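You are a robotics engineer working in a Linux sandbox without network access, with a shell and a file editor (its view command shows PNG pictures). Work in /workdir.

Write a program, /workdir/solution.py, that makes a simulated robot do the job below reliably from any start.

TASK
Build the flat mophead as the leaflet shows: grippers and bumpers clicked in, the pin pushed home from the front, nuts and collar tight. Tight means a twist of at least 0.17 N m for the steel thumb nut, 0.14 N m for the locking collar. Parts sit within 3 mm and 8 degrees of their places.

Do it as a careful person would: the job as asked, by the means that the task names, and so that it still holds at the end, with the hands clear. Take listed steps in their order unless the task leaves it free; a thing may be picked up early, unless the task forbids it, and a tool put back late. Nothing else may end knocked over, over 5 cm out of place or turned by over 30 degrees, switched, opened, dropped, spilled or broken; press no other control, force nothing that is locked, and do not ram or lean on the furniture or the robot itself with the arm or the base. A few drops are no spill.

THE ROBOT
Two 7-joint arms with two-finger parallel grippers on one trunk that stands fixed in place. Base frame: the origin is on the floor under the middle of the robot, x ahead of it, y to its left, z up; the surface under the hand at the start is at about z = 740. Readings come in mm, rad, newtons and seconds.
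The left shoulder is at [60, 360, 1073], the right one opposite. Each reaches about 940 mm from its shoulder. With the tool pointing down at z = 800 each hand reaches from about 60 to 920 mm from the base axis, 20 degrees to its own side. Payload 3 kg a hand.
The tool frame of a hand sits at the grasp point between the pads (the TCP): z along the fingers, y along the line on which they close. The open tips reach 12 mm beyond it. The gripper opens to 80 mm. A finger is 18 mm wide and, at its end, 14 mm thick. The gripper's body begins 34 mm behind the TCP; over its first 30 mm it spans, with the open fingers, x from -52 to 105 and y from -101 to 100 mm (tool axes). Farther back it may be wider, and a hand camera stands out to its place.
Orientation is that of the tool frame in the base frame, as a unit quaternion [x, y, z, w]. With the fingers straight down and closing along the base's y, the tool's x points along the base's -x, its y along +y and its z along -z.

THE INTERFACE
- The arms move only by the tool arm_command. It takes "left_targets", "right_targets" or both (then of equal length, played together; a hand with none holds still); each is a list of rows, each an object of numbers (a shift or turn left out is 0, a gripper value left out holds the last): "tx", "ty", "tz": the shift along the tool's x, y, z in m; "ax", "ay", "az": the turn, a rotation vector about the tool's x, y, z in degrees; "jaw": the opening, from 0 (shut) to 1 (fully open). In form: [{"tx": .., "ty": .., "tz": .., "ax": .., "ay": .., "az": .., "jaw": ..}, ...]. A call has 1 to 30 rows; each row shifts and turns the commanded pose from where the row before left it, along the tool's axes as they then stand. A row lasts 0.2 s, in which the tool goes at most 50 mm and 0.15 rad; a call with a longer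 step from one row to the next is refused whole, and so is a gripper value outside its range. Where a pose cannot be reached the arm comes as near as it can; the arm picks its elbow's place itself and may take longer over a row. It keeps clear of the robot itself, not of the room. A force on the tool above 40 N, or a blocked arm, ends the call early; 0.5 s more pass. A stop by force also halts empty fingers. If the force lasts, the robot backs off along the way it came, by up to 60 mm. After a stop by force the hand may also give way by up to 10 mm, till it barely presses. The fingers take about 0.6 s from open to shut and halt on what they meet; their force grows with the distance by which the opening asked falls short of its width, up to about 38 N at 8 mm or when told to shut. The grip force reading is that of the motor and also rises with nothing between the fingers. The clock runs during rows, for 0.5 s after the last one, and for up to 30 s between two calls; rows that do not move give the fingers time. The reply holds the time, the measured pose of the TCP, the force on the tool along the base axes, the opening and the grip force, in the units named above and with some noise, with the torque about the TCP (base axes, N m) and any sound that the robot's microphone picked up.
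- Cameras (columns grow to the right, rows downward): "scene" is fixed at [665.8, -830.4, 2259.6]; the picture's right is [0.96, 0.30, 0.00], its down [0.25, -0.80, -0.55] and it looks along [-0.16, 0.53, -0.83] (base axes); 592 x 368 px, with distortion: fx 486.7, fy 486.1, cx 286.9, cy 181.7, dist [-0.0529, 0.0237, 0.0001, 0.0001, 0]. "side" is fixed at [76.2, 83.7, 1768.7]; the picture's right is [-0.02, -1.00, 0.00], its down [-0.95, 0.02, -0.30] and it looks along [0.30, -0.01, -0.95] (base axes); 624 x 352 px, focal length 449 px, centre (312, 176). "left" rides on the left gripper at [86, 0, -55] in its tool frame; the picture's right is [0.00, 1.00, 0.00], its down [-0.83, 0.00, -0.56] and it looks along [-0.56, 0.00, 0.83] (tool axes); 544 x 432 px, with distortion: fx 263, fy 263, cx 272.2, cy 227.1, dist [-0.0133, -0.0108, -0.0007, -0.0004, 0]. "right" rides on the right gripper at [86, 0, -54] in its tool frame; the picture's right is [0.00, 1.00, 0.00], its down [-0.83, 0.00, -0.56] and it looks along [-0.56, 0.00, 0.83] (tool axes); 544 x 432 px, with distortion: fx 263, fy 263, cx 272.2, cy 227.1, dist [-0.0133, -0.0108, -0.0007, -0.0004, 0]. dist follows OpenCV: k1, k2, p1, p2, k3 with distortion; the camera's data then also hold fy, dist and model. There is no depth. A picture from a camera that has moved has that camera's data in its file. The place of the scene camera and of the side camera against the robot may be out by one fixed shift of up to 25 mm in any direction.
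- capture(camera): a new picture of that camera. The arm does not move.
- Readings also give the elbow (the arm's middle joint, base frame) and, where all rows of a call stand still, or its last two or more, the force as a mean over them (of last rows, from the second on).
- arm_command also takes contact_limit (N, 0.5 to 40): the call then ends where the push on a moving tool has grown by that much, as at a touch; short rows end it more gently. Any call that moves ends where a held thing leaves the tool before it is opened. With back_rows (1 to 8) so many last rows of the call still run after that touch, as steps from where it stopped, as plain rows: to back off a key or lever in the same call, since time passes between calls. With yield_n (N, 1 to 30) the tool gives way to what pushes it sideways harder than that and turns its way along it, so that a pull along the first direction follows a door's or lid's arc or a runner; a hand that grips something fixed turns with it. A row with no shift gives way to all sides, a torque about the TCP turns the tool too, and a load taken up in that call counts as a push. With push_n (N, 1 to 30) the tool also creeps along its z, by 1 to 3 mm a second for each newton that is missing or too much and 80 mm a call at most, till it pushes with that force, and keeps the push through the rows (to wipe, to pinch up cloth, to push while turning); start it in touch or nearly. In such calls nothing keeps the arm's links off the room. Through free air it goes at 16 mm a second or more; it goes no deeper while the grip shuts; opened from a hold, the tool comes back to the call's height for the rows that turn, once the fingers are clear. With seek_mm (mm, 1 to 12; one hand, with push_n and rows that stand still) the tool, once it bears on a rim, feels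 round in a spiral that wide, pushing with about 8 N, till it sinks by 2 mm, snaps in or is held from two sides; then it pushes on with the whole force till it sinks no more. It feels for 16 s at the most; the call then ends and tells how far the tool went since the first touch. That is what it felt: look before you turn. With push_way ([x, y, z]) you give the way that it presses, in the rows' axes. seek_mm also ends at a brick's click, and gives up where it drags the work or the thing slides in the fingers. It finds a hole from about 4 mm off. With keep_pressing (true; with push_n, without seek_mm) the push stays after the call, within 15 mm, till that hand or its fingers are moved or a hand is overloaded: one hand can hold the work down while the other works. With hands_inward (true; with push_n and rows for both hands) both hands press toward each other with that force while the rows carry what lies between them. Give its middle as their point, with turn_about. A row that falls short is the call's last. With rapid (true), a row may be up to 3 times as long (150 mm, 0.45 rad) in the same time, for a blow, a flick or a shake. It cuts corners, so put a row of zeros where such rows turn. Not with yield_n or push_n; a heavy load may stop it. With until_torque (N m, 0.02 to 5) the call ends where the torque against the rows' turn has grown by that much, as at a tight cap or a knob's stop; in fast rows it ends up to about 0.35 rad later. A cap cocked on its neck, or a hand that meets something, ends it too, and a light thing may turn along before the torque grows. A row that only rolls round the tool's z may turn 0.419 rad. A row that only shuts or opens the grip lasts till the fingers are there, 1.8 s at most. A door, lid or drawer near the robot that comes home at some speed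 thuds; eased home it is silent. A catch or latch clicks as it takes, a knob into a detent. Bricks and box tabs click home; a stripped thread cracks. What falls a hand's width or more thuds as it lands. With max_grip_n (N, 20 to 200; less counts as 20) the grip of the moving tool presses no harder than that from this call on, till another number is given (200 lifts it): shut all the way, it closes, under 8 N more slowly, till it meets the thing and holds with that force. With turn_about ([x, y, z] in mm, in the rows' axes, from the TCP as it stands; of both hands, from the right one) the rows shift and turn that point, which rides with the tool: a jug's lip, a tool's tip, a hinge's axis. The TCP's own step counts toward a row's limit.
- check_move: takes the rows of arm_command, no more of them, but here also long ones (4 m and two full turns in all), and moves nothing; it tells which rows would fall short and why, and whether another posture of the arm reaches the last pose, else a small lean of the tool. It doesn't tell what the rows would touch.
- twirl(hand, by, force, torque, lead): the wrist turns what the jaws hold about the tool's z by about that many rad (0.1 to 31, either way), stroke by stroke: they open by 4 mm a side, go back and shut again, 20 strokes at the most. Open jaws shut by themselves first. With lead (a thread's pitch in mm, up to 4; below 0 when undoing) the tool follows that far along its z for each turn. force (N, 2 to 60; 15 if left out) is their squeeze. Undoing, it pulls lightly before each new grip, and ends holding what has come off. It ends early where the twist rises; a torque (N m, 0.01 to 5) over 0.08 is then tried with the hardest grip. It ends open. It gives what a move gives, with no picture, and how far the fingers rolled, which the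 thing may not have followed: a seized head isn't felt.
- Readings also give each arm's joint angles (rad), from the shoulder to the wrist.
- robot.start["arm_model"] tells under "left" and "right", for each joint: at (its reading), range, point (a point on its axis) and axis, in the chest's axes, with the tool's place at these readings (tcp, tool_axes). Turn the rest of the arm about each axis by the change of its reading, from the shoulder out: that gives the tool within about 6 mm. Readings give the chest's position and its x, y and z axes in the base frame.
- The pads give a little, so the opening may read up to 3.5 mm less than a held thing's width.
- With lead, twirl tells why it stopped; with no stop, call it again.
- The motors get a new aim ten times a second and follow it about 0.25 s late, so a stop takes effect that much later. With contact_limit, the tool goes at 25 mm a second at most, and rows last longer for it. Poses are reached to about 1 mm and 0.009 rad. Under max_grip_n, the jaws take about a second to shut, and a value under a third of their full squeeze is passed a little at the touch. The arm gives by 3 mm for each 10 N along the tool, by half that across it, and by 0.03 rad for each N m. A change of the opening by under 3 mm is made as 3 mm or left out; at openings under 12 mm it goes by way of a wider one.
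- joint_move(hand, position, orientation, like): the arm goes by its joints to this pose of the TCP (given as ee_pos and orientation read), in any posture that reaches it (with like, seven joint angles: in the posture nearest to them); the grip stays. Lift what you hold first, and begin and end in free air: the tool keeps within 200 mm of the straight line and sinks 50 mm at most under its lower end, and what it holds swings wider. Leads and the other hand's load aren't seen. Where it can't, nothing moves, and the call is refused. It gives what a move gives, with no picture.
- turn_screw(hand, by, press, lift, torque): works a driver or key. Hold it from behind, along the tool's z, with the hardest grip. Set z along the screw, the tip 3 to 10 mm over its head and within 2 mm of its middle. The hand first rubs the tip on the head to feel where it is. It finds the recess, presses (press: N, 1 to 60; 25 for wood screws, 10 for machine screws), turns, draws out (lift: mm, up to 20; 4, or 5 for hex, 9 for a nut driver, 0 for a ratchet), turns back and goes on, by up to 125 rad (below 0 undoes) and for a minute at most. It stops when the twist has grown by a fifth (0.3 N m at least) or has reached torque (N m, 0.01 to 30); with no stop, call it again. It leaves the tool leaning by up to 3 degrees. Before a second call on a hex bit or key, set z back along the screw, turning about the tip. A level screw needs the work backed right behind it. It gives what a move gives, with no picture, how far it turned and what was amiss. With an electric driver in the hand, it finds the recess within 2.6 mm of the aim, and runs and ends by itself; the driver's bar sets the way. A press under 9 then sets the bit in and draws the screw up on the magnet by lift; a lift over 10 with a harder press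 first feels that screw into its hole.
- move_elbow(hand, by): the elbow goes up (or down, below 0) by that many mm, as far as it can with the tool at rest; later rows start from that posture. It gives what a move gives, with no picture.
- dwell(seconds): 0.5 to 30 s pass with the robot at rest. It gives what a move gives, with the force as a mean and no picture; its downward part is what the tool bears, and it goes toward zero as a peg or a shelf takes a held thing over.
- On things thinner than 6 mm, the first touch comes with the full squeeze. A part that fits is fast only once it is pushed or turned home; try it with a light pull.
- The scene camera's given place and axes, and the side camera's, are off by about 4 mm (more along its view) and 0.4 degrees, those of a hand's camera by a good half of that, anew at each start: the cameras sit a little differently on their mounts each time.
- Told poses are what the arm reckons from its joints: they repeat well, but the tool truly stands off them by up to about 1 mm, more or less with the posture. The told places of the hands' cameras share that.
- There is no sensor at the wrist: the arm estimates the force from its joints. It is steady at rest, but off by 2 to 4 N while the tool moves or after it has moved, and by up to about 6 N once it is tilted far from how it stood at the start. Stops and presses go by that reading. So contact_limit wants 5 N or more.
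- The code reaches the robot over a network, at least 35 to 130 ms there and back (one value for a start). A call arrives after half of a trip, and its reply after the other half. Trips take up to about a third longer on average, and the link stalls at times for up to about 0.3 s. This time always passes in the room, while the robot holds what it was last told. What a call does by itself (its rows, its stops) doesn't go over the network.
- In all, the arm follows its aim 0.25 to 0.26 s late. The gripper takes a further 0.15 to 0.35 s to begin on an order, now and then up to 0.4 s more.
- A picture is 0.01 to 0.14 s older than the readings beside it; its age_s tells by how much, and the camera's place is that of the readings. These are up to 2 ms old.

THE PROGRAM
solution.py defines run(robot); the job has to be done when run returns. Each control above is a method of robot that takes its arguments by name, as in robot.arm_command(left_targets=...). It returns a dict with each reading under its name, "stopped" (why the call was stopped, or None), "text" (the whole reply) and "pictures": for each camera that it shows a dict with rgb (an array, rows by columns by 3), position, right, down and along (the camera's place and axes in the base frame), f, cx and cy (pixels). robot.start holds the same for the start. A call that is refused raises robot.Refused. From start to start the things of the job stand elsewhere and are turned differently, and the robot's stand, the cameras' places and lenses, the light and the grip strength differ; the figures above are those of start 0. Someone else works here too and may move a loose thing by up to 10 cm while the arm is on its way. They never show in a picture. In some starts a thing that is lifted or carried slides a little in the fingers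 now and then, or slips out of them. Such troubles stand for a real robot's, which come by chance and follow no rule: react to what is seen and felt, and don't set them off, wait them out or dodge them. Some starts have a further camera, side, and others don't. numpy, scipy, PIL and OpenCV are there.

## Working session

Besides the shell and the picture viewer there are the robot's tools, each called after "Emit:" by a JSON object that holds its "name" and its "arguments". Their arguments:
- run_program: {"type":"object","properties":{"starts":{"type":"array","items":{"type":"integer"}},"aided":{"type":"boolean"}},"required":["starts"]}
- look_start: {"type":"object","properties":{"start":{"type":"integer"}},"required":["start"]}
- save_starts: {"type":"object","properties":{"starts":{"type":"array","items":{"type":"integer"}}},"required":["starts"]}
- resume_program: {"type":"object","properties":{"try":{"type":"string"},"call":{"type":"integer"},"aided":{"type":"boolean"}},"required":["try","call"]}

Start 0 reads:
time_s: 0.0
left_ee_pos: [525.6, 361.4, 993.6]
left_orientation: [-0.001, 1.0, 0.0, 0.0]
left_ft_force: [0.0, 0.0, 0.0]
left_moment: [0.0, 0.0, 0.0]
left_grip_width: 80.1
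left_gripper_force: 0.0
left_joint angles: [-0.009, -0.138, 0.007, 2.445, 0.002, 0.834, -0.003]
left_elbow: [97.9, 360.0, 1396.9]
right_ee_pos: [598.2, -115.4, 1044.8]
right_orientation: [-0.001, 1.0, 0.0, 0.0]
right_ft_force: [0.0, 0.0, 0.0]
right_moment: [0.0, 0.0, 0.0]
right_grip_width: 80.1
right_gripper_force: 0.1
right_joint angles: [0.34, 0.152, 0.091, 1.944, -0.016, 1.045, 0.436]
right_elbow: [178.8, -310.0, 1373.1]
chest position: [-0.0, -0.0, 1073.1]
chest axes: [[1.0, 0.0004, 0.0], [-0.0004, 1.0, 0.0], [0.0, 0.0, 1.0]]
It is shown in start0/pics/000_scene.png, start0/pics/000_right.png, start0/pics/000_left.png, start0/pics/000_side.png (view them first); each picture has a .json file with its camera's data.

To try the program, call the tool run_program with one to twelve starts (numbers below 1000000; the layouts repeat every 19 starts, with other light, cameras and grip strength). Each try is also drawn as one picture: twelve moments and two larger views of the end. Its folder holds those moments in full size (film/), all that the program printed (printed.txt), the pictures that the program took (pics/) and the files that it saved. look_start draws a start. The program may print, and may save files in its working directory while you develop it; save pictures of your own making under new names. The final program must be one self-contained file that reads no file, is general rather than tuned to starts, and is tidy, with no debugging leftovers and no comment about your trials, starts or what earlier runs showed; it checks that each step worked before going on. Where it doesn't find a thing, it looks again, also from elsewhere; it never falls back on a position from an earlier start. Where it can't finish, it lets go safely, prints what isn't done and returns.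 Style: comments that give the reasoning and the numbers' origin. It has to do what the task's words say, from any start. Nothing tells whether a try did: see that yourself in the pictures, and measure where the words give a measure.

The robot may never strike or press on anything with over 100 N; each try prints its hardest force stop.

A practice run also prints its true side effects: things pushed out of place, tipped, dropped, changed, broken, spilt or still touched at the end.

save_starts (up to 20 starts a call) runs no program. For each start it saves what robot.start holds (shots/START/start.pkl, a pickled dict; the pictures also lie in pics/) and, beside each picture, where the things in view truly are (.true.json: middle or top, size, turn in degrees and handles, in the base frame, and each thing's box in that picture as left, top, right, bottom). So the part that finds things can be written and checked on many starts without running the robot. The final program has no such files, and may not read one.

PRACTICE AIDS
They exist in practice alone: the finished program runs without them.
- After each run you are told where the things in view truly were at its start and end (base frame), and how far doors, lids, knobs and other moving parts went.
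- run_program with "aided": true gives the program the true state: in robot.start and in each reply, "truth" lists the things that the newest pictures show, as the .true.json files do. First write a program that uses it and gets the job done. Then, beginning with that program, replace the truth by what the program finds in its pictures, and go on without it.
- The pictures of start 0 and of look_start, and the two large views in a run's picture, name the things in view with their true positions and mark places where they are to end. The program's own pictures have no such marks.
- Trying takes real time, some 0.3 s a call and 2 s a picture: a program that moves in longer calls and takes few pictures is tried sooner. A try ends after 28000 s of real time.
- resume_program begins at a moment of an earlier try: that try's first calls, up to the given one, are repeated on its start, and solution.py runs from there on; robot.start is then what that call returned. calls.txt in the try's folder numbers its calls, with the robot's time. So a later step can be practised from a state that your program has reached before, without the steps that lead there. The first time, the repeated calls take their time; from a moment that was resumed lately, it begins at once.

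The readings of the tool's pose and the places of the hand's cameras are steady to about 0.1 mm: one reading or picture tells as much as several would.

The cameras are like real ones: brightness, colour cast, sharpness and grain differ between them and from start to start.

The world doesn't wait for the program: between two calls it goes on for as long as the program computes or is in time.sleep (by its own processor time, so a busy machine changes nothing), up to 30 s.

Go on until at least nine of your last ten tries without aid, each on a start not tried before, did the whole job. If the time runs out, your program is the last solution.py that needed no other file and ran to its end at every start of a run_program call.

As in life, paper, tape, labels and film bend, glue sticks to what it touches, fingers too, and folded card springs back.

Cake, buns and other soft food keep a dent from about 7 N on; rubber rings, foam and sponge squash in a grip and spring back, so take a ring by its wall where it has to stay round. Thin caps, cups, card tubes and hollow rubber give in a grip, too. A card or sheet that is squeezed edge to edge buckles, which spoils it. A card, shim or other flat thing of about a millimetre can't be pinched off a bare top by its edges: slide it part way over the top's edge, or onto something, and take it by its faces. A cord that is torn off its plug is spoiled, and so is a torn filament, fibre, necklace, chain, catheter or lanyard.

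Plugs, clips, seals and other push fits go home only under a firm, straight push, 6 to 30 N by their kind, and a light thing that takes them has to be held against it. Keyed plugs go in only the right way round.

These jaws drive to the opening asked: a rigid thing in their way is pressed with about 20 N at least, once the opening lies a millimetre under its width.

```bash
cd /workdir; ls -laR . | head -50; for f in start0/pics/*.json; do echo $f; cat $f; echo; done; nproc; free -g; python3 -c "import cv2, scipy, numpy; print(cv2.__version__, scipy.__version__, numpy.__version__)"
```

```text
.:
total 16
drwxr-xr-x  4 agent agent 4096 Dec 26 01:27 .
drwxr-xr-x 22 root  root  4096 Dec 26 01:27 ..
drwxr-xr-x  2 agent agent 4096 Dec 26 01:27 pics
drwxr-xr-x  3 agent agent 4096 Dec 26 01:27 start0

./pics:
total 8
drwxr-xr-x 2 agent agent 4096 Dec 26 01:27 .
drwxr-xr-x 4 agent agent 4096 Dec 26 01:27 ..

./start0:
total 12
drwxr-xr-x 3 agent agent 4096 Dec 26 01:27 .
drwxr-xr-x 4 agent agent 4096 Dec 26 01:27 ..
drwxr-xr-x 2 agent agent 4096 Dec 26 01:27 pics

./start0/pics:
total 1128
drwxr-xr-x 2 agent agent   4096 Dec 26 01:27 .
drwxr-xr-x 3 agent agent   4096 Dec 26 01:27 ..
-rw-r--r-- 1 agent agent    275 Jan  1  1970 000_left.json
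-rw-r--r-- 1 agent agent 272800 Jan  1  1970 000_left.png
-rw-r--r-- 1 agent agent    273 Jan  1  1970 000_right.json
-rw-r--r-- 1 agent agent 268940 Jan  1  1970 000_right.png
-rw-r--r-- 1 agent agent    274 Jan  1  1970 000_scene.json
-rw-r--r-- 1 agent agent 292331 Jan  1  1970 000_scene.png
-rw-r--r-- 1 agent agent    194 Jan  1  1970 000_side.json
-rw-r--r-- 1 agent agent 289183 Jan  1  1970 000_side.png
start0/pics/000_left.json
{"position": [439.9, 361.7, 1048.4], "right": [0.0004, 1.0, -0.0002], "down": [0.8278, -0.0002, 0.5611], "along": [0.5611, -0.0003, -0.8278], "f": 263.0, "cx": 272.2, "cy": 227.1, "fy": 263.0, "dist": [-0.0133, -0.0108, -0.0007, -0.0004, 0], "model": "radial", "age_s": 0.04}
start0/pics/000_right.json
{"position": [511.8, -114.8, 1098.1], "right": [0.0001, 1.0, 0.0005], "down": [0.8272, -0.0005, 0.562], "along": [0.562, 0.0004, -0.8272], "f": 263.0, "cx": 272.2, "cy": 227.1, "fy": 263.0, "dist": [-0.0133, -0.0108, -0.0007, -0.0004, 0], "model": "radial", "age_s": 0.048}
start0/pics/000_scene.json
{"position": [665.8, -830.4, 2259.6], "right": [0.9554, 0.2953, 0.0], "down": [0.2459, -0.7956, -0.5536], "along": [-0.1635, 0.5289, -0.8328], "f": 486.7, "cx": 286.9, "cy": 181.7, "fy": 486.1, "dist": [-0.0529, 0.0237, 0.0001, 0.0001, 0], "model": "radial", "age_s": 0.048}
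start0/pics/000_side.json
{"position": [76.2, 83.7, 1768.7], "right": [-0.0196, -0.9998, 0.0], "down": [-0.9547, 0.0187, -0.2971], "along": [0.297, -0.0058, -0.9549], "f": 449.1, "cx": 312.0, "cy": 176.0, "age_s": 0.039}
2
               total        used        free      shared  buff/cache   available
Mem:               3           0           3           0           0           3
Swap:              0           0           0
4.12.0 1.16.1 2.3.5
```

View /workdir/start0/pics/000_scene.png

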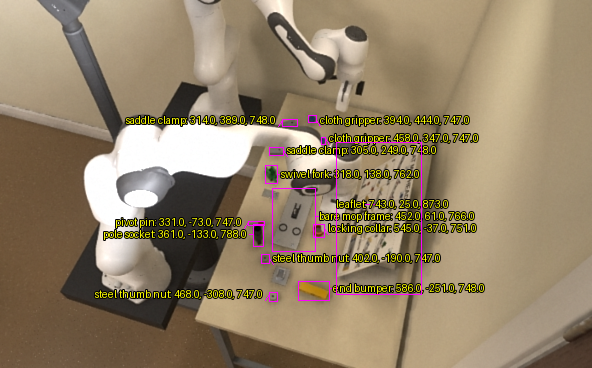

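View /workdir/start0/pics/000_right.png

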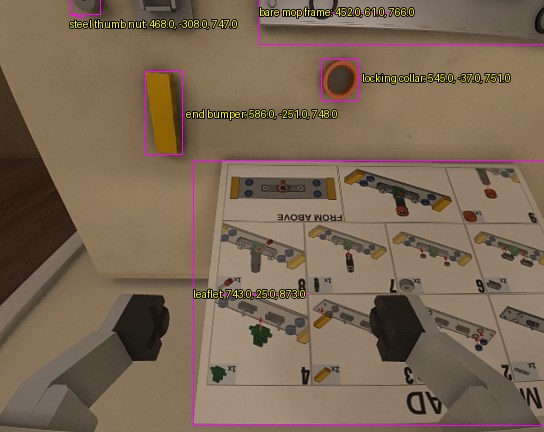

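View /workdir/start0/pics/000_left.png

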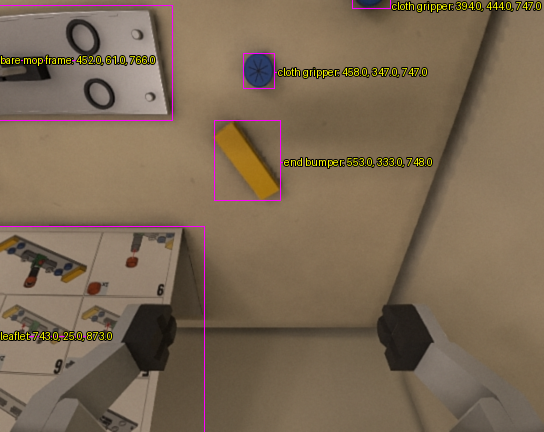

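View /workdir/start0/pics/000_side.png

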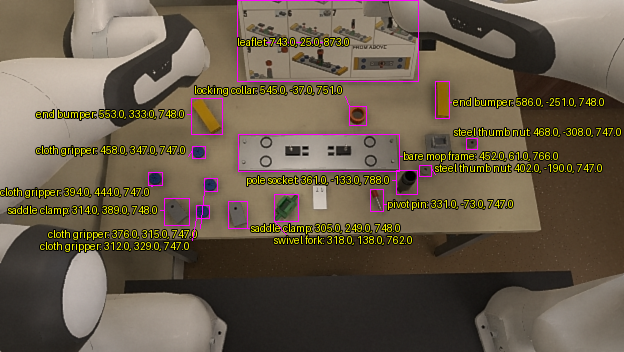

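Emit:
{"name": "save_starts", "arguments": {"starts": [0,1,2,3,4,5,6,7,8,9,10,11,12,13,14,15,16,17,18]}}

```text
shots/0: start.pkl, pics/000_scene.true.json, pics/000_right.true.json, pics/000_left.true.json, pics/000_side.true.json
shots/1: start.pkl, pics/000_scene.true.json, pics/000_right.true.json, pics/000_left.true.json, pics/000_side.true.json
shots/2: start.pkl, pics/000_scene.true.json, pics/000_right.true.json, pics/000_left.true.json, pics/000_side.true.json
shots/3: start.pkl, pics/000_scene.true.json, pics/000_right.true.json, pics/000_left.true.json, pics/000_side.true.json
shots/4: start.pkl, pics/000_scene.true.json, pics/000_right.true.json, pics/000_left.true.json, pics/000_side.true.json
shots/5: start.pkl, pics/000_scene.true.json, pics/000_right.true.json, pics/000_left.true.json, pics/000_side.true.json
shots/6: start.pkl, pics/000_scene.true.json, pics/000_right.true.json, pics/000_left.true.json, pics/000_side.true.json
shots/7: start.pkl, pics/000_scene.true.json, pics/000_right.true.json, pics/000_left.true.json, pics/000_side.true.json
shots/8: start.pkl, pics/000_scene.true.json, pics/000_right.true.json, pics/000_left.true.json, pics/000_side.true.json
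shots/9: start.pkl, pics/000_scene.true.json, pics/000_right.true.json, pics/000_left.true.json, pics/000_side.true.json
shots/10: start.pkl, pics/000_scene.true.json, pics/000_right.true.json, pics/000_left.true.json, pics/000_side.true.json
shots/11: start.pkl, pics/000_scene.true.json, pics/000_right.true.json, pics/000_left.true.json, pics/000_side.true.json
shots/12: start.pkl, pics/000_scene.true.json, pics/000_right.true.json, pics/000_left.true.json, pics/000_side.true.json
shots/13: start.pkl, pics/000_scene.true.json, pics/000_right.true.json, pics/000_left.true.json, pics/000_side.true.json
shots/14: start.pkl, pics/000_scene.true.json, pics/000_right.true.json, pics/000_left.true.json, pics/000_side.true.json
shots/15: start.pkl, pics/000_scene.true.json, pics/000_right.true.json, pics/000_left.true.json, pics/000_side.true.json
shots/16: start.pkl, pics/000_scene.true.json, pics/000_right.true.json, pics/000_left.true.json, pics/000_side.true.json
shots/17: start.pkl, pics/000_scene.true.json, pics/000_right.true.json, pics/000_left.true.json, pics/000_side.true.json
shots/18: start.pkl, pics/000_scene.true.json, pics/000_right.true.json, pics/000_left.true.json, pics/000_side.true.json
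```

```bash
cd /workdir; ls shots/0 shots/0/pics; cat shots/0/pics/000_side.true.json; echo; cat shots/0/pics/000_scene.true.json; python3 -c "
import pickle
d=pickle.load(open('shots/0/start.pkl','rb'))
for k,v in d.items():
    if k=='pictures':
        for c,p in v.items(): print(c,{a:(b if a!='rgb' else b.shape) for a,b in p.items()})
    else: print(k,v)
"
```

```text
shots/0:
pics
start.pkl

shots/0/pics:
000_left.json
000_left.png
000_left.true.json
000_right.json
000_right.png
000_right.true.json
000_scene.json
000_scene.png
000_scene.true.json
000_side.json
000_side.png
000_side.true.json
{"time_s": 0.0, "things": [{"name": "bare mop frame", "centre": [452.0, 61.0, 766.0], "size": [380.0, 90.0, 52.0], "yaw": -91.0, "tilt": 0, "foot_top_z": [740.0, 791.0], "box": [238, 134, 399, 171]}, {"name": "saddle clamp", "centre": [314.0, 389.0, 748.0], "size": [53.0, 29.0, 17.0], "yaw": 39.0, "tilt": 0, "foot_top_z": [740.0, 757.0], "box": [164, 198, 189, 225]}, {"name": "saddle clamp", "centre": [305.0, 249.0, 748.0], "size": [53.0, 29.0, 17.0], "yaw": 17.0, "tilt": 0, "foot_top_z": [740.0, 757.0], "box": [228, 201, 247, 228]}, {"name": "swivel fork", "centre": [318.0, 138.0, 762.0], "size": [76.0, 29.0, 45.0], "yaw": -41.0, "tilt": 0, "foot_top_z": [740.0, 785.0], "box": [274, 194, 298, 221]}, {"name": "pole socket", "centre": [361.0, -133.0, 788.0], "size": [32.0, 32.0, 96.0], "yaw": 131.0, "tilt": 0, "foot_top_z": [740.0, 836.0], "box": [396, 170, 417, 194]}, {"name": "pivot pin", "centre": [331.0, -73.0, 747.0], "size": [15.0, 51.0, 15.0], "yaw": 109.0, "tilt": 6, "foot_top_z": [736.0, 757.0], "box": [370, 189, 383, 211]}, {"name": "cloth gripper", "centre": [394.0, 444.0, 747.0], "size": [29.0, 29.0, 15.0], "yaw": 74.0, "tilt": 0, "foot_top_z": [740.0, 755.0], "box":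 [148, 172, 162, 185]}, {"name": "cloth gripper", "centre": [376.0, 315.0, 747.0], "size": [29.0, 29.0, 15.0], "yaw": 101.0, "tilt": 0, "foot_top_z": [740.0, 755.0], "box": [204, 178, 217, 191]}, {"name": "cloth gripper", "centre": [312.0, 329.0, 747.0], "size": [29.0, 29.0, 15.0], "yaw": -178.0, "tilt": 0, "foot_top_z": [740.0, 755.0], "box": [196, 205, 209, 218]}, {"name": "cloth gripper", "centre": [458.0, 347.0, 747.0], "size": [29.0, 29.0, 15.0], "yaw": 117.0, "tilt": 0, "foot_top_z": [740.0, 755.0], "box": [192, 146, 205, 158]}, {"name": "end bumper", "centre": [553.0, 333.0, 748.0], "size": [28.0, 94.0, 16.0], "yaw": 123.0, "tilt": 0, "foot_top_z": [740.0, 756.0], "box": [191, 98, 222, 134]}, {"name": "steel thumb nut", "centre": [402.0, -190.0, 747.0], "size": [25.0, 25.0, 14.0], "yaw": 62.0, "tilt": 0, "foot_top_z": [740.0, 754.0], "box": [419, 165, 431, 176]}, {"name": "end bumper", "centre": [586.0, -251.0, 748.0], "size": [28.0, 94.0, 16.0], "yaw": -95.0, "tilt": 0, "foot_top_z": [740.0, 756.0], "box": [435, 81, 449, 118]}, {"name": "steel thumb nut", "centre": [468.0, -308.0, 747.0], "size": [25.0, 25.0, 14.0], "yaw": -82.0, "tilt": 0, "foot_top_z": [740.0, 754.0], "box": [466, 138, 477, 149]}, {"name": "locking collar", "centre": [545.0, -37.0, 751.0], "size": [40.0, 40.0, 22.0], "yaw": 72.0, "tilt": 0, "foot_top_z": [740.0, 762.0], "box": [349, 106, 366, 125]}, {"name": "leaflet", "centre": [743.0, 25.0, 873.0], "size": [420.0, 193.0, 265.0], "yaw": -90.0, "tilt": 0, "foot_top_z": [740.0, 1005.0], "box": [237, 0, 418, 81]}]}
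{"time_s": 0.0, "things": [{"name": "bare mop frame", "centre": [452.0, 61.0, 766.0], "size": [380.0, 90.0, 52.0], "yaw": -91.0, "tilt": 0, "foot_top_z": [740.0, 791.0], "box": [272, 188, 315, 251]}, {"name": "saddle clamp", "centre": [314.0, 389.0, 748.0], "size": [53.0, 29.0, 17.0], "yaw": 39.0, "tilt": 0, "foot_top_z": [740.0, 757.0], "box": [282, 119, 297, 126]}, {"name": "saddle clamp", "centre": [305.0, 249.0, 748.0], "size": [53.0, 29.0, 17.0], "yaw": 17.0, "tilt": 0, "foot_top_z": [740.0, 757.0], "box": [269, 147, 283, 155]}, {"name": "swivel fork", "centre": [318.0, 138.0, 762.0], "size": [76.0, 29.0, 45.0], "yaw": -41.0, "tilt": 0, "foot_top_z": [740.0, 785.0], "box": [265, 165, 277, 183]}, {"name": "pole socket", "centre": [361.0, -133.0, 788.0], "size": [32.0, 32.0, 96.0], "yaw": 131.0, "tilt": 0, "foot_top_z": [740.0, 836.0], "box": [253, 224, 263, 246]}, {"name": "pivot pin", "centre": [331.0, -73.0, 747.0], "size": [15.0, 51.0, 15.0], "yaw": 109.0, "tilt": 6, "foot_top_z": [736.0, 757.0], "box": [248, 221, 264, 225]}, {"name": "cloth gripper", "centre": [394.0, 444.0, 747.0], "size": [29.0, 29.0, 15.0], "yaw": 74.0, "tilt": 0, "foot_top_z": [740.0, 755.0], "box": [308, 115, 316, 122]}, {"name": "cloth gripper", "centre": [376.0, 315.0, 747.0], "size": [29.0, 29.0, 15.0], "yaw": 101.0, "tilt": 0, "foot_top_z": [740.0, 755.0]}, {"name": "cloth gripper", "centre": [312.0, 329.0, 747.0], "size": [29.0, 29.0, 15.0], "yaw": -178.0, "tilt": 0, "foot_top_z": [740.0, 755.0]}, {"name": "cloth gripper", "centre": [458.0, 347.0, 747.0], "size": [29.0, 29.0, 15.0], "yaw": 117.0, "tilt": 0, "foot_top_z": [740.0, 755.0], "box": [321, 137, 325, 144]}, {"name": "end bumper", "centre": [553.0, 333.0, 748.0], "size": [28.0, 94.0, 16.0], "yaw": 123.0, "tilt": 0, "foot_top_z":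 [740.0, 756.0]}, {"name": "steel thumb nut", "centre": [402.0, -190.0, 747.0], "size": [25.0, 25.0, 14.0], "yaw": 62.0, "tilt": 0, "foot_top_z": [740.0, 754.0], "box": [261, 254, 269, 263]}, {"name": "end bumper", "centre": [586.0, -251.0, 748.0], "size": [28.0, 94.0, 16.0], "yaw": -95.0, "tilt": 0, "foot_top_z": [740.0, 756.0], "box": [298, 281, 329, 300]}, {"name": "steel thumb nut", "centre": [468.0, -308.0, 747.0], "size": [25.0, 25.0, 14.0], "yaw": -82.0, "tilt": 0, "foot_top_z": [740.0, 754.0], "box": [269, 292, 277, 301]}, {"name": "locking collar", "centre": [545.0, -37.0, 751.0], "size": [40.0, 40.0, 22.0], "yaw": 72.0, "tilt": 0, "foot_top_z": [740.0, 762.0], "box": [313, 224, 324, 237]}, {"name": "leaflet", "centre": [743.0, 25.0, 873.0], "size": [420.0, 193.0, 265.0], "yaw": -90.0, "tilt": 0, "foot_top_z": [740.0, 1005.0], "box": [336, 142, 421, 294]}]}stopped None
text time_s: 0.0
left_ee_pos: [525.6, 361.4, 993.6]
left_orientation: [-0.001, 1.0, 0.0, 0.0]
left_ft_force: [0.0, 0.0, 0.0]
left_moment: [0.0, 0.0, 0.0]
left_grip_width: 80.1
left_gripper_force: 0.0
left_joint angles: [-0.009, -0.138, 0.007, 2.445, 0.002, 0.834, -0.003]
left_elbow: [97.9, 360.0, 1396.9]
right_ee_pos: [598.2, -115.4, 1044.8]
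right_orientation: [-0.001, 1.0, 0.0, 0.0]
right_ft_force: [0.0, 0.0, 0.0]
right_moment: [0.0, 0.0, 0.0]
right_grip_width: 80.1
right_gripper_force: 0.1
right_joint angles: [0.34, 0.152, 0.091, 1.944, -0.016, 1.045, 0.436]
right_elbow: [178.8, -310.0, 1373.1]
chest position: [-0.0, -0.0, 1073.1]
chest axes: [[1.0, 0.0004, 0.0], [-0.0004, 1.0, 0.0], [0.0, 0.0, 1.0]]
time_s 0.0
left_ee_pos [525.6, 361.4, 993.6]
left_orientation [-0.001, 1.0, 0.0, 0.0]
left_ft_force [0.0, 0.0, 0.0]
left_moment [0.0, 0.0, 0.0]
left_grip_width 80.1
left_gripper_force 0.0
left_joint angles [-0.009, -0.138, 0.007, 2.445, 0.002, 0.834, -0.003]
left_elbow [97.9, 360.0, 1396.9]
right_ee_pos [598.2, -115.4, 1044.8]
right_orientation [-0.001, 1.0, 0.0, 0.0]
right_ft_force [0.0, 0.0, 0.0]
right_moment [0.0, 0.0, 0.0]
right_grip_width 80.1
right_gripper_force 0.1
right_joint angles [0.34, 0.152, 0.091, 1.944, -0.016, 1.045, 0.436]
right_elbow [178.8, -310.0, 1373.1]
chest position [-0.0, -0.0, 1073.1]
chest axes [[1.0, 0.0004, 0.0], [-0.0004, 1.0, 0.0], [0.0, 0.0, 1.0]]
scene {'position': array([ 665.8, -830.4, 2259.6]), 'right': array([0.9554, 0.2953, 0.    ]), 'down': array([ 0.2459, -0.7956, -0.5536]), 'along': array([-0.1635,  0.5289, -0.8328]), 'f': 486.7, 'cx': 286.9, 'cy': 181.7, 'fy': 486.1, 'dist': array([-0.0529,  0.0237,  0.0001,  0.0001,  0.    ]), 'model': 'radial', 'age_s': 0.048, 'rgb': (368, 592, 3)}
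right {'position': array([ 511.8, -114.8, 1098.1]), 'right': array([1.e-04, 1.e+00, 5.e-04]), 'down': array([ 8.272e-01, -5.000e-04,  5.620e-01]), 'along': array([ 5.620e-01,  4.000e-04, -8.272e-01]), 'f': 263.0, 'cx': 272.2, 'cy': 227.1, 'fy': 263.0, 'dist': array([-0.0133, -0.0108, -0.0007, -0.0004,  0.    ]), 'model': 'radial', 'age_s': 0.048, 'rgb': (432, 544, 3)}
left {'position': array([ 439.9,  361.7, 1048.4]), 'right': array([ 4.e-04,  1.e+00, -2.e-04]), 'down': array([ 8.278e-01, -2.000e-04,  5.611e-01]), 'along': array([ 5.611e-01, -3.000e-04, -8.278e-01]), 'f': 263.0, 'cx': 272.2, 'cy': 227.1, 'fy': 263.0, 'dist': array([-0.0133, -0.0108, -0.0007, -0.0004,  0.    ]), 'model': 'radial', 'age_s': 0.04, 'rgb': (432, 544, 3)}
side {'position': array([  76.2,   83.7, 1768.7]), 'right': array([-0.0196, -0.9998,  0.    ]), 'down': array([-0.9547,  0.0187, -0.2971]), 'along': array([ 0.297 , -0.0058, -0.9549]), 'f': 449.1, 'cx': 312.0, 'cy': 176.0, 'age_s': 0.039, 'rgb': (352, 624, 3)}
arm_model {'left': {'at': [-0.00942, -0.13806, 0.00611, 2.44538, 0.00122, 0.83514, -0.00367], 'range': [[-2.86234, 2.86234], [-1.72788, 1.72788], [-2.86234, 2.86234], [0.10472, 3.03687], [-2.86234, 2.86234], [-0.57596, 3.12414], [-3.64774, 2.07694]], 'point': [[60.0, 360.0, 0.0], [60.0, 360.0, 0.0], [16.5, 359.6, 313.0], [98.3, 359.9, 324.3], [438.1, 361.2, 127.5], [438.1, 361.2, 127.5], [526.0, 361.5, 20.4]], 'axis': [[0.0, 0.0, -1.0], [-0.0094, 1.0, 0.0], [0.1375, 0.0013, -0.9905], [-0.0033, 1.0, 0.0008], [-0.7408, -0.003, 0.6717], [-0.0042, 1.0, -0.0001], [0.0008, 0.0001, 1.0]], 'slides': [False, False, False, False, False, False, False], 'tcp': [526.0, 361.5, -79.6], 'tool_axes': [[-1.0, -0.0005, 0.0008], [-0.0005, 1.0, -0.0001], [-0.0008, -0.0001, -1.0]]}, 'right': {'at': [0.33999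, 0.15254, 0.09023, 1.9443, -0.01518, 1.0451, 0.43598], 'range': [[-2.86234, 2.86234], [-1.72788, 1.72788], [-2.86234, 2.86234], [0.10472, 3.03687], [-2.86234, 2.86234], [-0.57596, 3.12414], [-3.64774, 2.07694]], 'point': [[60.0, -360.0, 0.0], [60.0, -360.0, 0.0], [105.3, -344.0, 312.3], [179.3, -309.9, 299.9], [518.3, -152.9, 178.6], [518.3, -152.9, 178.6], [598.1, -115.6, 71.7]], 'axis': [[0.0, 0.0, 1.0], [-0.3335, 0.9428, 0.0], [0.1432, 0.0507, 0.9884], [-0.4161, 0.9092, 0.0137], [0.7838, 0.3663, -0.5015], [-0.4231, 0.9061, 0.0006], [0.0, 0.0006, -1.0]], 'slides': [False, False, False, False, False, False, False], 'tcp': [598.1, -115.6, -28.3], 'tool_axes': [[-1.0, -0.0008, 0.0], [-0.0008, 1.0, 0.0006], [0.0, 0.0006, -1.0]]}}
```

```bash
cd /workdir; python3 -c "
import cv2, numpy as np, json
ims=[cv2.imread(f'shots/{i}/pics/000_side.png') for i in range(19)]
print([None if i is None else i.shape for i in ims])
for k in range(2):
    sub=ims[k*9:k*9+9]
    sub=[cv2.resize(i,(624,352)) for i in sub]
    cv2.imwrite(f'pics/sides{k}.png', np.vstack([np.hstack(sub[r*3:r*3+3]) for r in range(3)]))
import pickle
for i in range(19):
    d=pickle.load(open(f'shots/{i}/start.pkl','rb'))
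    print(i,d['left_ee_pos'],d['right_ee_pos'],d['chest position'],list(d['pictures']), d['pictures']['left']['f'], d['pictures']['left']['rgb'].shape, d['pictures']['scene']['position'])
    seen={}
    for c in ['scene','side','left','right']:
        for t in json.load(open(f'shots/{i}/pics/000_{c}.true.json'))['things']:
            seen[(t['name'],tuple(t['centre']))]=t
    for k in sorted(seen):
        t=seen[k]
        if i<4 or t['name'] in('bare mop frame','leaflet'): print('   ',t['name'],t['centre'],t['size'],t['yaw'],t['tilt'],t['foot_top_z'])
"
```

```text
[(352, 624, 3), (352, 624, 3), (352, 624, 3), (352, 624, 3), (352, 624, 3), (352, 624, 3), (352, 624, 3), (352, 624, 3), (352, 624, 3), (352, 624, 3), (352, 624, 3), (352, 624, 3), (352, 624, 3), (352, 624, 3), (352, 624, 3), (352, 624, 3), (352, 624, 3), (352, 624, 3), (352, 624, 3)]
0 [525.6, 361.4, 993.6] [598.2, -115.4, 1044.8] [-0.0, -0.0, 1073.1] ['scene', 'right', 'left', 'side'] 263.0 (432, 544, 3) [ 665.8 -830.4 2259.6]
    bare mop frame [452.0, 61.0, 766.0] [380.0, 90.0, 52.0] -91.0 0 [740.0, 791.0]
    cloth gripper [312.0, 329.0, 747.0] [29.0, 29.0, 15.0] -178.0 0 [740.0, 755.0]
    cloth gripper [376.0, 315.0, 747.0] [29.0, 29.0, 15.0] 101.0 0 [740.0, 755.0]
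    cloth gripper [394.0, 444.0, 747.0] [29.0, 29.0, 15.0] 74.0 0 [740.0, 755.0]
    cloth gripper [458.0, 347.0, 747.0] [29.0, 29.0, 15.0] 117.0 0 [740.0, 755.0]
    end bumper [553.0, 333.0, 748.0] [28.0, 94.0, 16.0] 123.0 0 [740.0, 756.0]
    end bumper [586.0, -251.0, 748.0] [28.0, 94.0, 16.0] -95.0 0 [740.0, 756.0]
    leaflet [743.0, 25.0, 873.0] [420.0, 193.0, 265.0] -90.0 0 [740.0, 1005.0]
    locking collar [545.0, -37.0, 751.0] [40.0, 40.0, 22.0] 72.0 0 [740.0, 762.0]
    pivot pin [331.0, -73.0, 747.0] [15.0, 51.0, 15.0] 109.0 6 [736.0, 757.0]
    pole socket [361.0, -133.0, 788.0] [32.0, 32.0, 96.0] 131.0 0 [740.0, 836.0]
    saddle clamp [305.0, 249.0, 748.0] [53.0, 29.0, 17.0] 17.0 0 [740.0, 757.0]
    saddle clamp [314.0, 389.0, 748.0] [53.0, 29.0, 17.0] 39.0 0 [740.0, 757.0]
    steel thumb nut [402.0, -190.0, 747.0] [25.0, 25.0, 14.0] 62.0 0 [740.0, 754.0]
    steel thumb nut [468.0, -308.0, 747.0] [25.0, 25.0, 14.0] -82.0 0 [740.0, 754.0]
    swivel fork [318.0, 138.0, 762.0] [76.0, 29.0, 45.0] -41.0 0 [740.0, 785.0]
1 [471.4, 284.0, 981.7] [602.6, -129.3, 1059.6] [0.0, 0.2, 1073.0] ['scene', 'right', 'left', 'side'] 263.0 (432, 544, 3) [ 260.6 -630.8 1447.6]
    bare mop frame [564.0, -13.0, 766.0] [380.0, 90.0, 52.0] -80.0 0 [740.0, 791.0]
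    cloth gripper [424.0, 294.0, 747.0] [29.0, 29.0, 15.0] 120.0 0 [740.0, 755.0]
    cloth gripper [485.0, 285.0, 747.0] [29.0, 29.0, 15.0] 95.0 0 [740.0, 755.0]
    cloth gripper [495.0, 369.0, 747.0] [29.0, 29.0, 15.0] 111.0 0 [740.0, 755.0]
    cloth gripper [590.0, 229.0, 747.0] [29.0, 29.0, 15.0] 71.0 0 [740.0, 755.0]
    end bumper [666.0, 285.0, 748.0] [28.0, 94.0, 16.0] 172.0 0 [740.0, 756.0]
    end bumper [753.0, -246.0, 748.0] [28.0, 94.0, 16.0] -2.0 0 [740.0, 756.0]
    locking collar [680.0, -82.0, 751.0] [40.0, 40.0, 22.0] 96.0 0 [740.0, 762.0]
    pivot pin [412.0, 16.0, 751.0] [15.0, 51.0, 15.0] -63.0 0 [744.0, 759.0]
    pole socket [686.0, -14.0, 788.0] [32.0, 32.0, 96.0] 33.0 0 [740.0, 836.0]
    saddle clamp [403.0, 117.0, 748.0] [53.0, 29.0, 17.0] -91.0 0 [740.0, 757.0]
    saddle clamp [683.0, -328.0, 748.0] [53.0, 29.0, 17.0] -177.0 0 [740.0, 757.0]
    socket stand [570.0, -280.0, 751.0] [60.0, 50.0, 22.0] -90.0 0 [740.0, 762.0]
    steel thumb nut [394.0, -254.0, 747.0] [25.0, 25.0, 14.0] -25.0 0 [740.0, 754.0]
    steel thumb nut [462.0, -249.0, 747.0] [25.0, 25.0, 14.0] 126.0 0 [740.0, 754.0]
    swivel fork [685.0, 156.0, 762.0] [76.0, 29.0, 45.0] -111.0 0 [740.0, 785.0]
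2 [409.4, 330.8, 1058.8] [636.2, -114.6, 1036.0] [0.1, 0.2, 1073.1] ['scene', 'right', 'left', 'side'] 263.0 (432, 544, 3) [ 271.1 -694.5 1395.8]
    bare mop frame [550.0, 40.0, 766.0] [380.0, 90.0, 52.0] -95.0 0 [740.0, 791.0]
    cloth gripper [449.0, 312.0, 747.0] [29.0, 29.0, 15.0] 65.0 0 [740.0, 755.0]
    cloth gripper [468.0, 366.0, 747.0] [29.0, 29.0, 15.0] 102.0 0 [740.0, 755.0]
    cloth gripper [532.0, 368.0, 747.0] [29.0, 29.0, 15.0] 83.0 0 [740.0, 755.0]
    cloth gripper [602.0, 413.0, 747.0] [29.0, 29.0, 15.0] 100.0 0 [740.0, 755.0]
    end bumper [679.0, -251.0, 748.0] [28.0, 94.0, 16.0] -113.0 0 [740.0, 756.0]
    end bumper [680.0, 299.0, 748.0] [28.0, 94.0, 16.0] 93.0 0 [740.0, 756.0]
    locking collar [655.0, -75.0, 751.0] [40.0, 40.0, 22.0] 88.0 0 [740.0, 762.0]
    pivot pin [429.0, -13.0, 748.0] [15.0, 51.0, 15.0] 40.0 1 [740.0, 756.0]
    pole socket [504.0, -379.0, 788.0] [32.0, 32.0, 96.0] 18.0 0 [740.0, 836.0]
    saddle clamp [439.0, 187.0, 748.0] [53.0, 29.0, 17.0] -173.0 0 [740.0, 757.0]
    saddle clamp [657.0, 34.0, 748.0] [53.0, 29.0, 17.0] 179.0 0 [740.0, 757.0]
    socket stand [570.0, -230.0, 751.0] [60.0, 50.0, 22.0] -90.0 0 [740.0, 762.0]
    steel thumb nut [417.0, -291.0, 747.0] [25.0, 25.0, 14.0] 124.0 0 [740.0, 754.0]
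    steel thumb nut [478.0, -198.0, 747.0] [25.0, 25.0, 14.0] 55.0 0 [740.0, 754.0]
    swivel fork [732.0, 433.0, 762.0] [76.0, 29.0, 45.0] 161.0 0 [740.0, 785.0]
3 [464.1, 312.5, 992.8] [592.7, -169.9, 1040.4] [0.1, -0.1, 1073.1] ['scene', 'right', 'left', 'side'] 263.0 (432, 544, 3) [ 217.5 -592.5 1498.5]
    bare mop frame [519.0, 4.0, 766.0] [380.0, 90.0, 52.0] -94.0 0 [740.0, 791.0]
    cloth gripper [397.0, 314.0, 747.0] [29.0, 29.0, 15.0] 78.0 0 [740.0, 755.0]
    cloth gripper [403.0, 226.0, 747.0] [29.0, 29.0, 15.0] 74.0 0 [740.0, 755.0]
    cloth gripper [469.0, 248.0, 747.0] [29.0, 29.0, 15.0] 87.0 0 [740.0, 755.0]
    cloth gripper [592.0, 325.0, 747.0] [29.0, 29.0, 15.0] 121.0 0 [740.0, 755.0]
    end bumper [644.0, 267.0, 748.0] [28.0, 94.0, 16.0] -92.0 0 [740.0, 756.0]
    end bumper [645.0, -206.0, 748.0] [28.0, 94.0, 16.0] -45.0 0 [740.0, 756.0]
    locking collar [675.0, -44.0, 751.0] [40.0, 40.0, 22.0] 82.0 0 [740.0, 762.0]
    pin rest [402.0, 126.0, 747.0] [32.0, 58.0, 14.0] -66.0 0 [740.0, 754.0]
    pivot pin [403.0, 126.0, 751.0] [15.0, 51.0, 15.0] -66.0 0 [744.0, 759.0]
    pole socket [389.0, -149.0, 788.0] [32.0, 32.0, 96.0] 42.0 0 [740.0, 836.0]
    saddle clamp [426.0, -296.0, 748.0] [53.0, 29.0, 17.0] 72.0 0 [740.0, 757.0]
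    saddle clamp [660.0, 43.0, 748.0] [53.0, 29.0, 17.0] 8.0 0 [740.0, 757.0]
    steel thumb nut [427.0, -215.0, 747.0] [25.0, 25.0, 14.0] 110.0 0 [740.0, 754.0]
    steel thumb nut [535.0, -360.0, 747.0] [25.0, 25.0, 14.0] -32.0 0 [740.0, 754.0]
    swivel fork [633.0, 207.0, 762.0] [76.0, 29.0, 45.0] 26.0 0 [740.0, 785.0]
4 [603.7, 332.5, 1010.7] [635.5, -176.8, 986.3] [-0.1, -0.2, 1073.2] ['scene', 'right', 'left', 'side'] 263.0 (432, 544, 3) [ 270.6 -902.9 1588.6]
    bare mop frame [610.0, 23.0, 766.0] [380.0, 90.0, 52.0] -89.0 0 [740.0, 791.0]
5 [472.4, 328.8, 1058.5] [509.7, -72.8, 1018.0] [-0.1, -0.0, 1072.9] ['scene', 'right', 'left', 'side'] 263.0 (432, 544, 3) [ 834.  -586.7 1919.3]
    bare mop frame [613.0, 61.0, 766.0] [380.0, 90.0, 52.0] -92.0 0 [740.0, 791.0]
6 [484.1, 488.5, 1019.3] [579.1, -108.6, 988.6] [-0.1, 0.1, 1073.1] ['scene', 'right', 'left', 'side'] 263.0 (432, 544, 3) [ 970.9 -578.6 1433.2]
    bare mop frame [665.0, 126.0, 766.0] [380.0, 90.0, 52.0] -81.0 0 [740.0, 791.0]
7 [476.9, 254.8, 991.5] [612.8, -218.8, 1050.4] [-0.0, 0.0, 1073.0] ['scene', 'right', 'left', 'side'] 263.0 (432, 544, 3) [ 221.6 -727.1 1355.1]
    bare mop frame [645.0, 38.0, 766.0] [380.0, 90.0, 52.0] -88.0 0 [740.0, 791.0]
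8 [443.1, 272.4, 1022.0] [548.6, -99.1, 1051.2] [0.0, -0.1, 1073.0] ['scene', 'right', 'left', 'side'] 263.0 (432, 544, 3) [ 836.4 -494.1 1619. ]
    bare mop frame [615.0, 56.0, 766.0] [380.0, 90.0, 52.0] -85.0 0 [740.0, 791.0]
9 [541.6, 317.0, 1048.9] [407.0, -53.6, 1058.0] [0.0, 0.1, 1073.0] ['scene', 'right', 'left', 'side'] 263.0 (432, 544, 3) [ 703.2 -420.5 1665.2]
    bare mop frame [552.0, 10.0, 766.0] [380.0, 90.0, 52.0] -90.0 0 [740.0, 791.0]
10 [573.7, 384.5, 982.4] [534.9, -97.8, 1037.4] [-0.1, -0.2, 1073.0] ['scene', 'right', 'left', 'side'] 263.0 (432, 544, 3) [ 245.8 -577.4 1427.2]
    bare mop frame [585.0, 36.0, 766.0] [380.0, 90.0, 52.0] -90.0 0 [740.0, 791.0]
11 [368.0, 316.7, 1078.7] [481.8, -61.2, 1024.8] [-0.1, 0.0, 1073.0] ['scene', 'right', 'left', 'side'] 263.0 (432, 544, 3) [ 812.2 -338.8 1639.2]
    bare mop frame [500.0, 8.0, 766.0] [380.0, 90.0, 52.0] -86.0 0 [740.0, 791.0]
12 [601.0, 303.2, 1043.4] [646.9, -158.1, 1084.1] [0.0, 0.0, 1073.0] ['scene', 'right', 'left', 'side'] 263.0 (432, 544, 3) [ 239.4 -733.8 1358.4]
    bare mop frame [522.0, -10.0, 766.0] [380.0, 90.0, 52.0] -91.0 0 [740.0, 791.0]
    leaflet [804.0, -5.0, 873.0] [420.0, 193.0, 265.0] -87.0 0 [740.0, 1005.0]
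13 [466.5, 231.5, 1025.6] [545.7, -134.0, 1068.3] [-0.0, 0.1, 1072.9] ['scene', 'right', 'left', 'side'] 263.0 (432, 544, 3) [  79.8 -612.1 1414.4]
    bare mop frame [599.0, -12.0, 766.0] [380.0, 90.0, 52.0] -94.0 0 [740.0, 791.0]
14 [550.1, 416.0, 995.3] [630.8, -141.8, 1020.1] [0.1, 0.1, 1073.1] ['scene', 'right', 'left', 'side'] 263.0 (432, 544, 3) [ 935.2 -455.1 1602.5]
    bare mop frame [653.0, 64.0, 766.0] [380.0, 90.0, 52.0] -95.0 0 [740.0, 791.0]
15 [458.0, 234.5, 1083.3] [650.6, -243.9, 1058.2] [0.0, -0.2, 1073.0] ['scene', 'right', 'left', 'side'] 263.0 (432, 544, 3) [ 938.1 -743.3 1773.8]
    bare mop frame [649.0, 88.0, 766.0] [380.0, 90.0, 52.0] -95.0 0 [740.0, 791.0]
16 [542.0, 377.5, 1017.8] [481.9, -53.4, 1035.5] [-0.0, 0.1, 1073.1] ['scene', 'right', 'left', 'side'] 263.0 (432, 544, 3) [ 181.1 -948.  1644.4]
    bare mop frame [624.0, 92.0, 766.0] [380.0, 90.0, 52.0] -80.0 0 [740.0, 791.0]
17 [520.7, 315.3, 1025.9] [498.5, -168.6, 1063.4] [-0.2, 0.0, 1073.0] ['scene', 'right', 'left', 'side'] 263.0 (432, 544, 3) [ 424.8 -712.6 1409.3]
    bare mop frame [645.0, 10.0, 766.0] [380.0, 90.0, 52.0] 91.0 0 [740.0, 791.0]
18 [515.0, 298.7, 1038.3] [634.4, -205.7, 1066.7] [0.0, 0.1, 1072.9] ['scene', 'right', 'left', 'side'] 263.0 (432, 544, 3) [ 883.4 -697.  1853.5]
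    bare mop frame [658.0, 20.0, 766.0] [380.0, 90.0, 52.0] -90.0 0 [740.0, 791.0]
```

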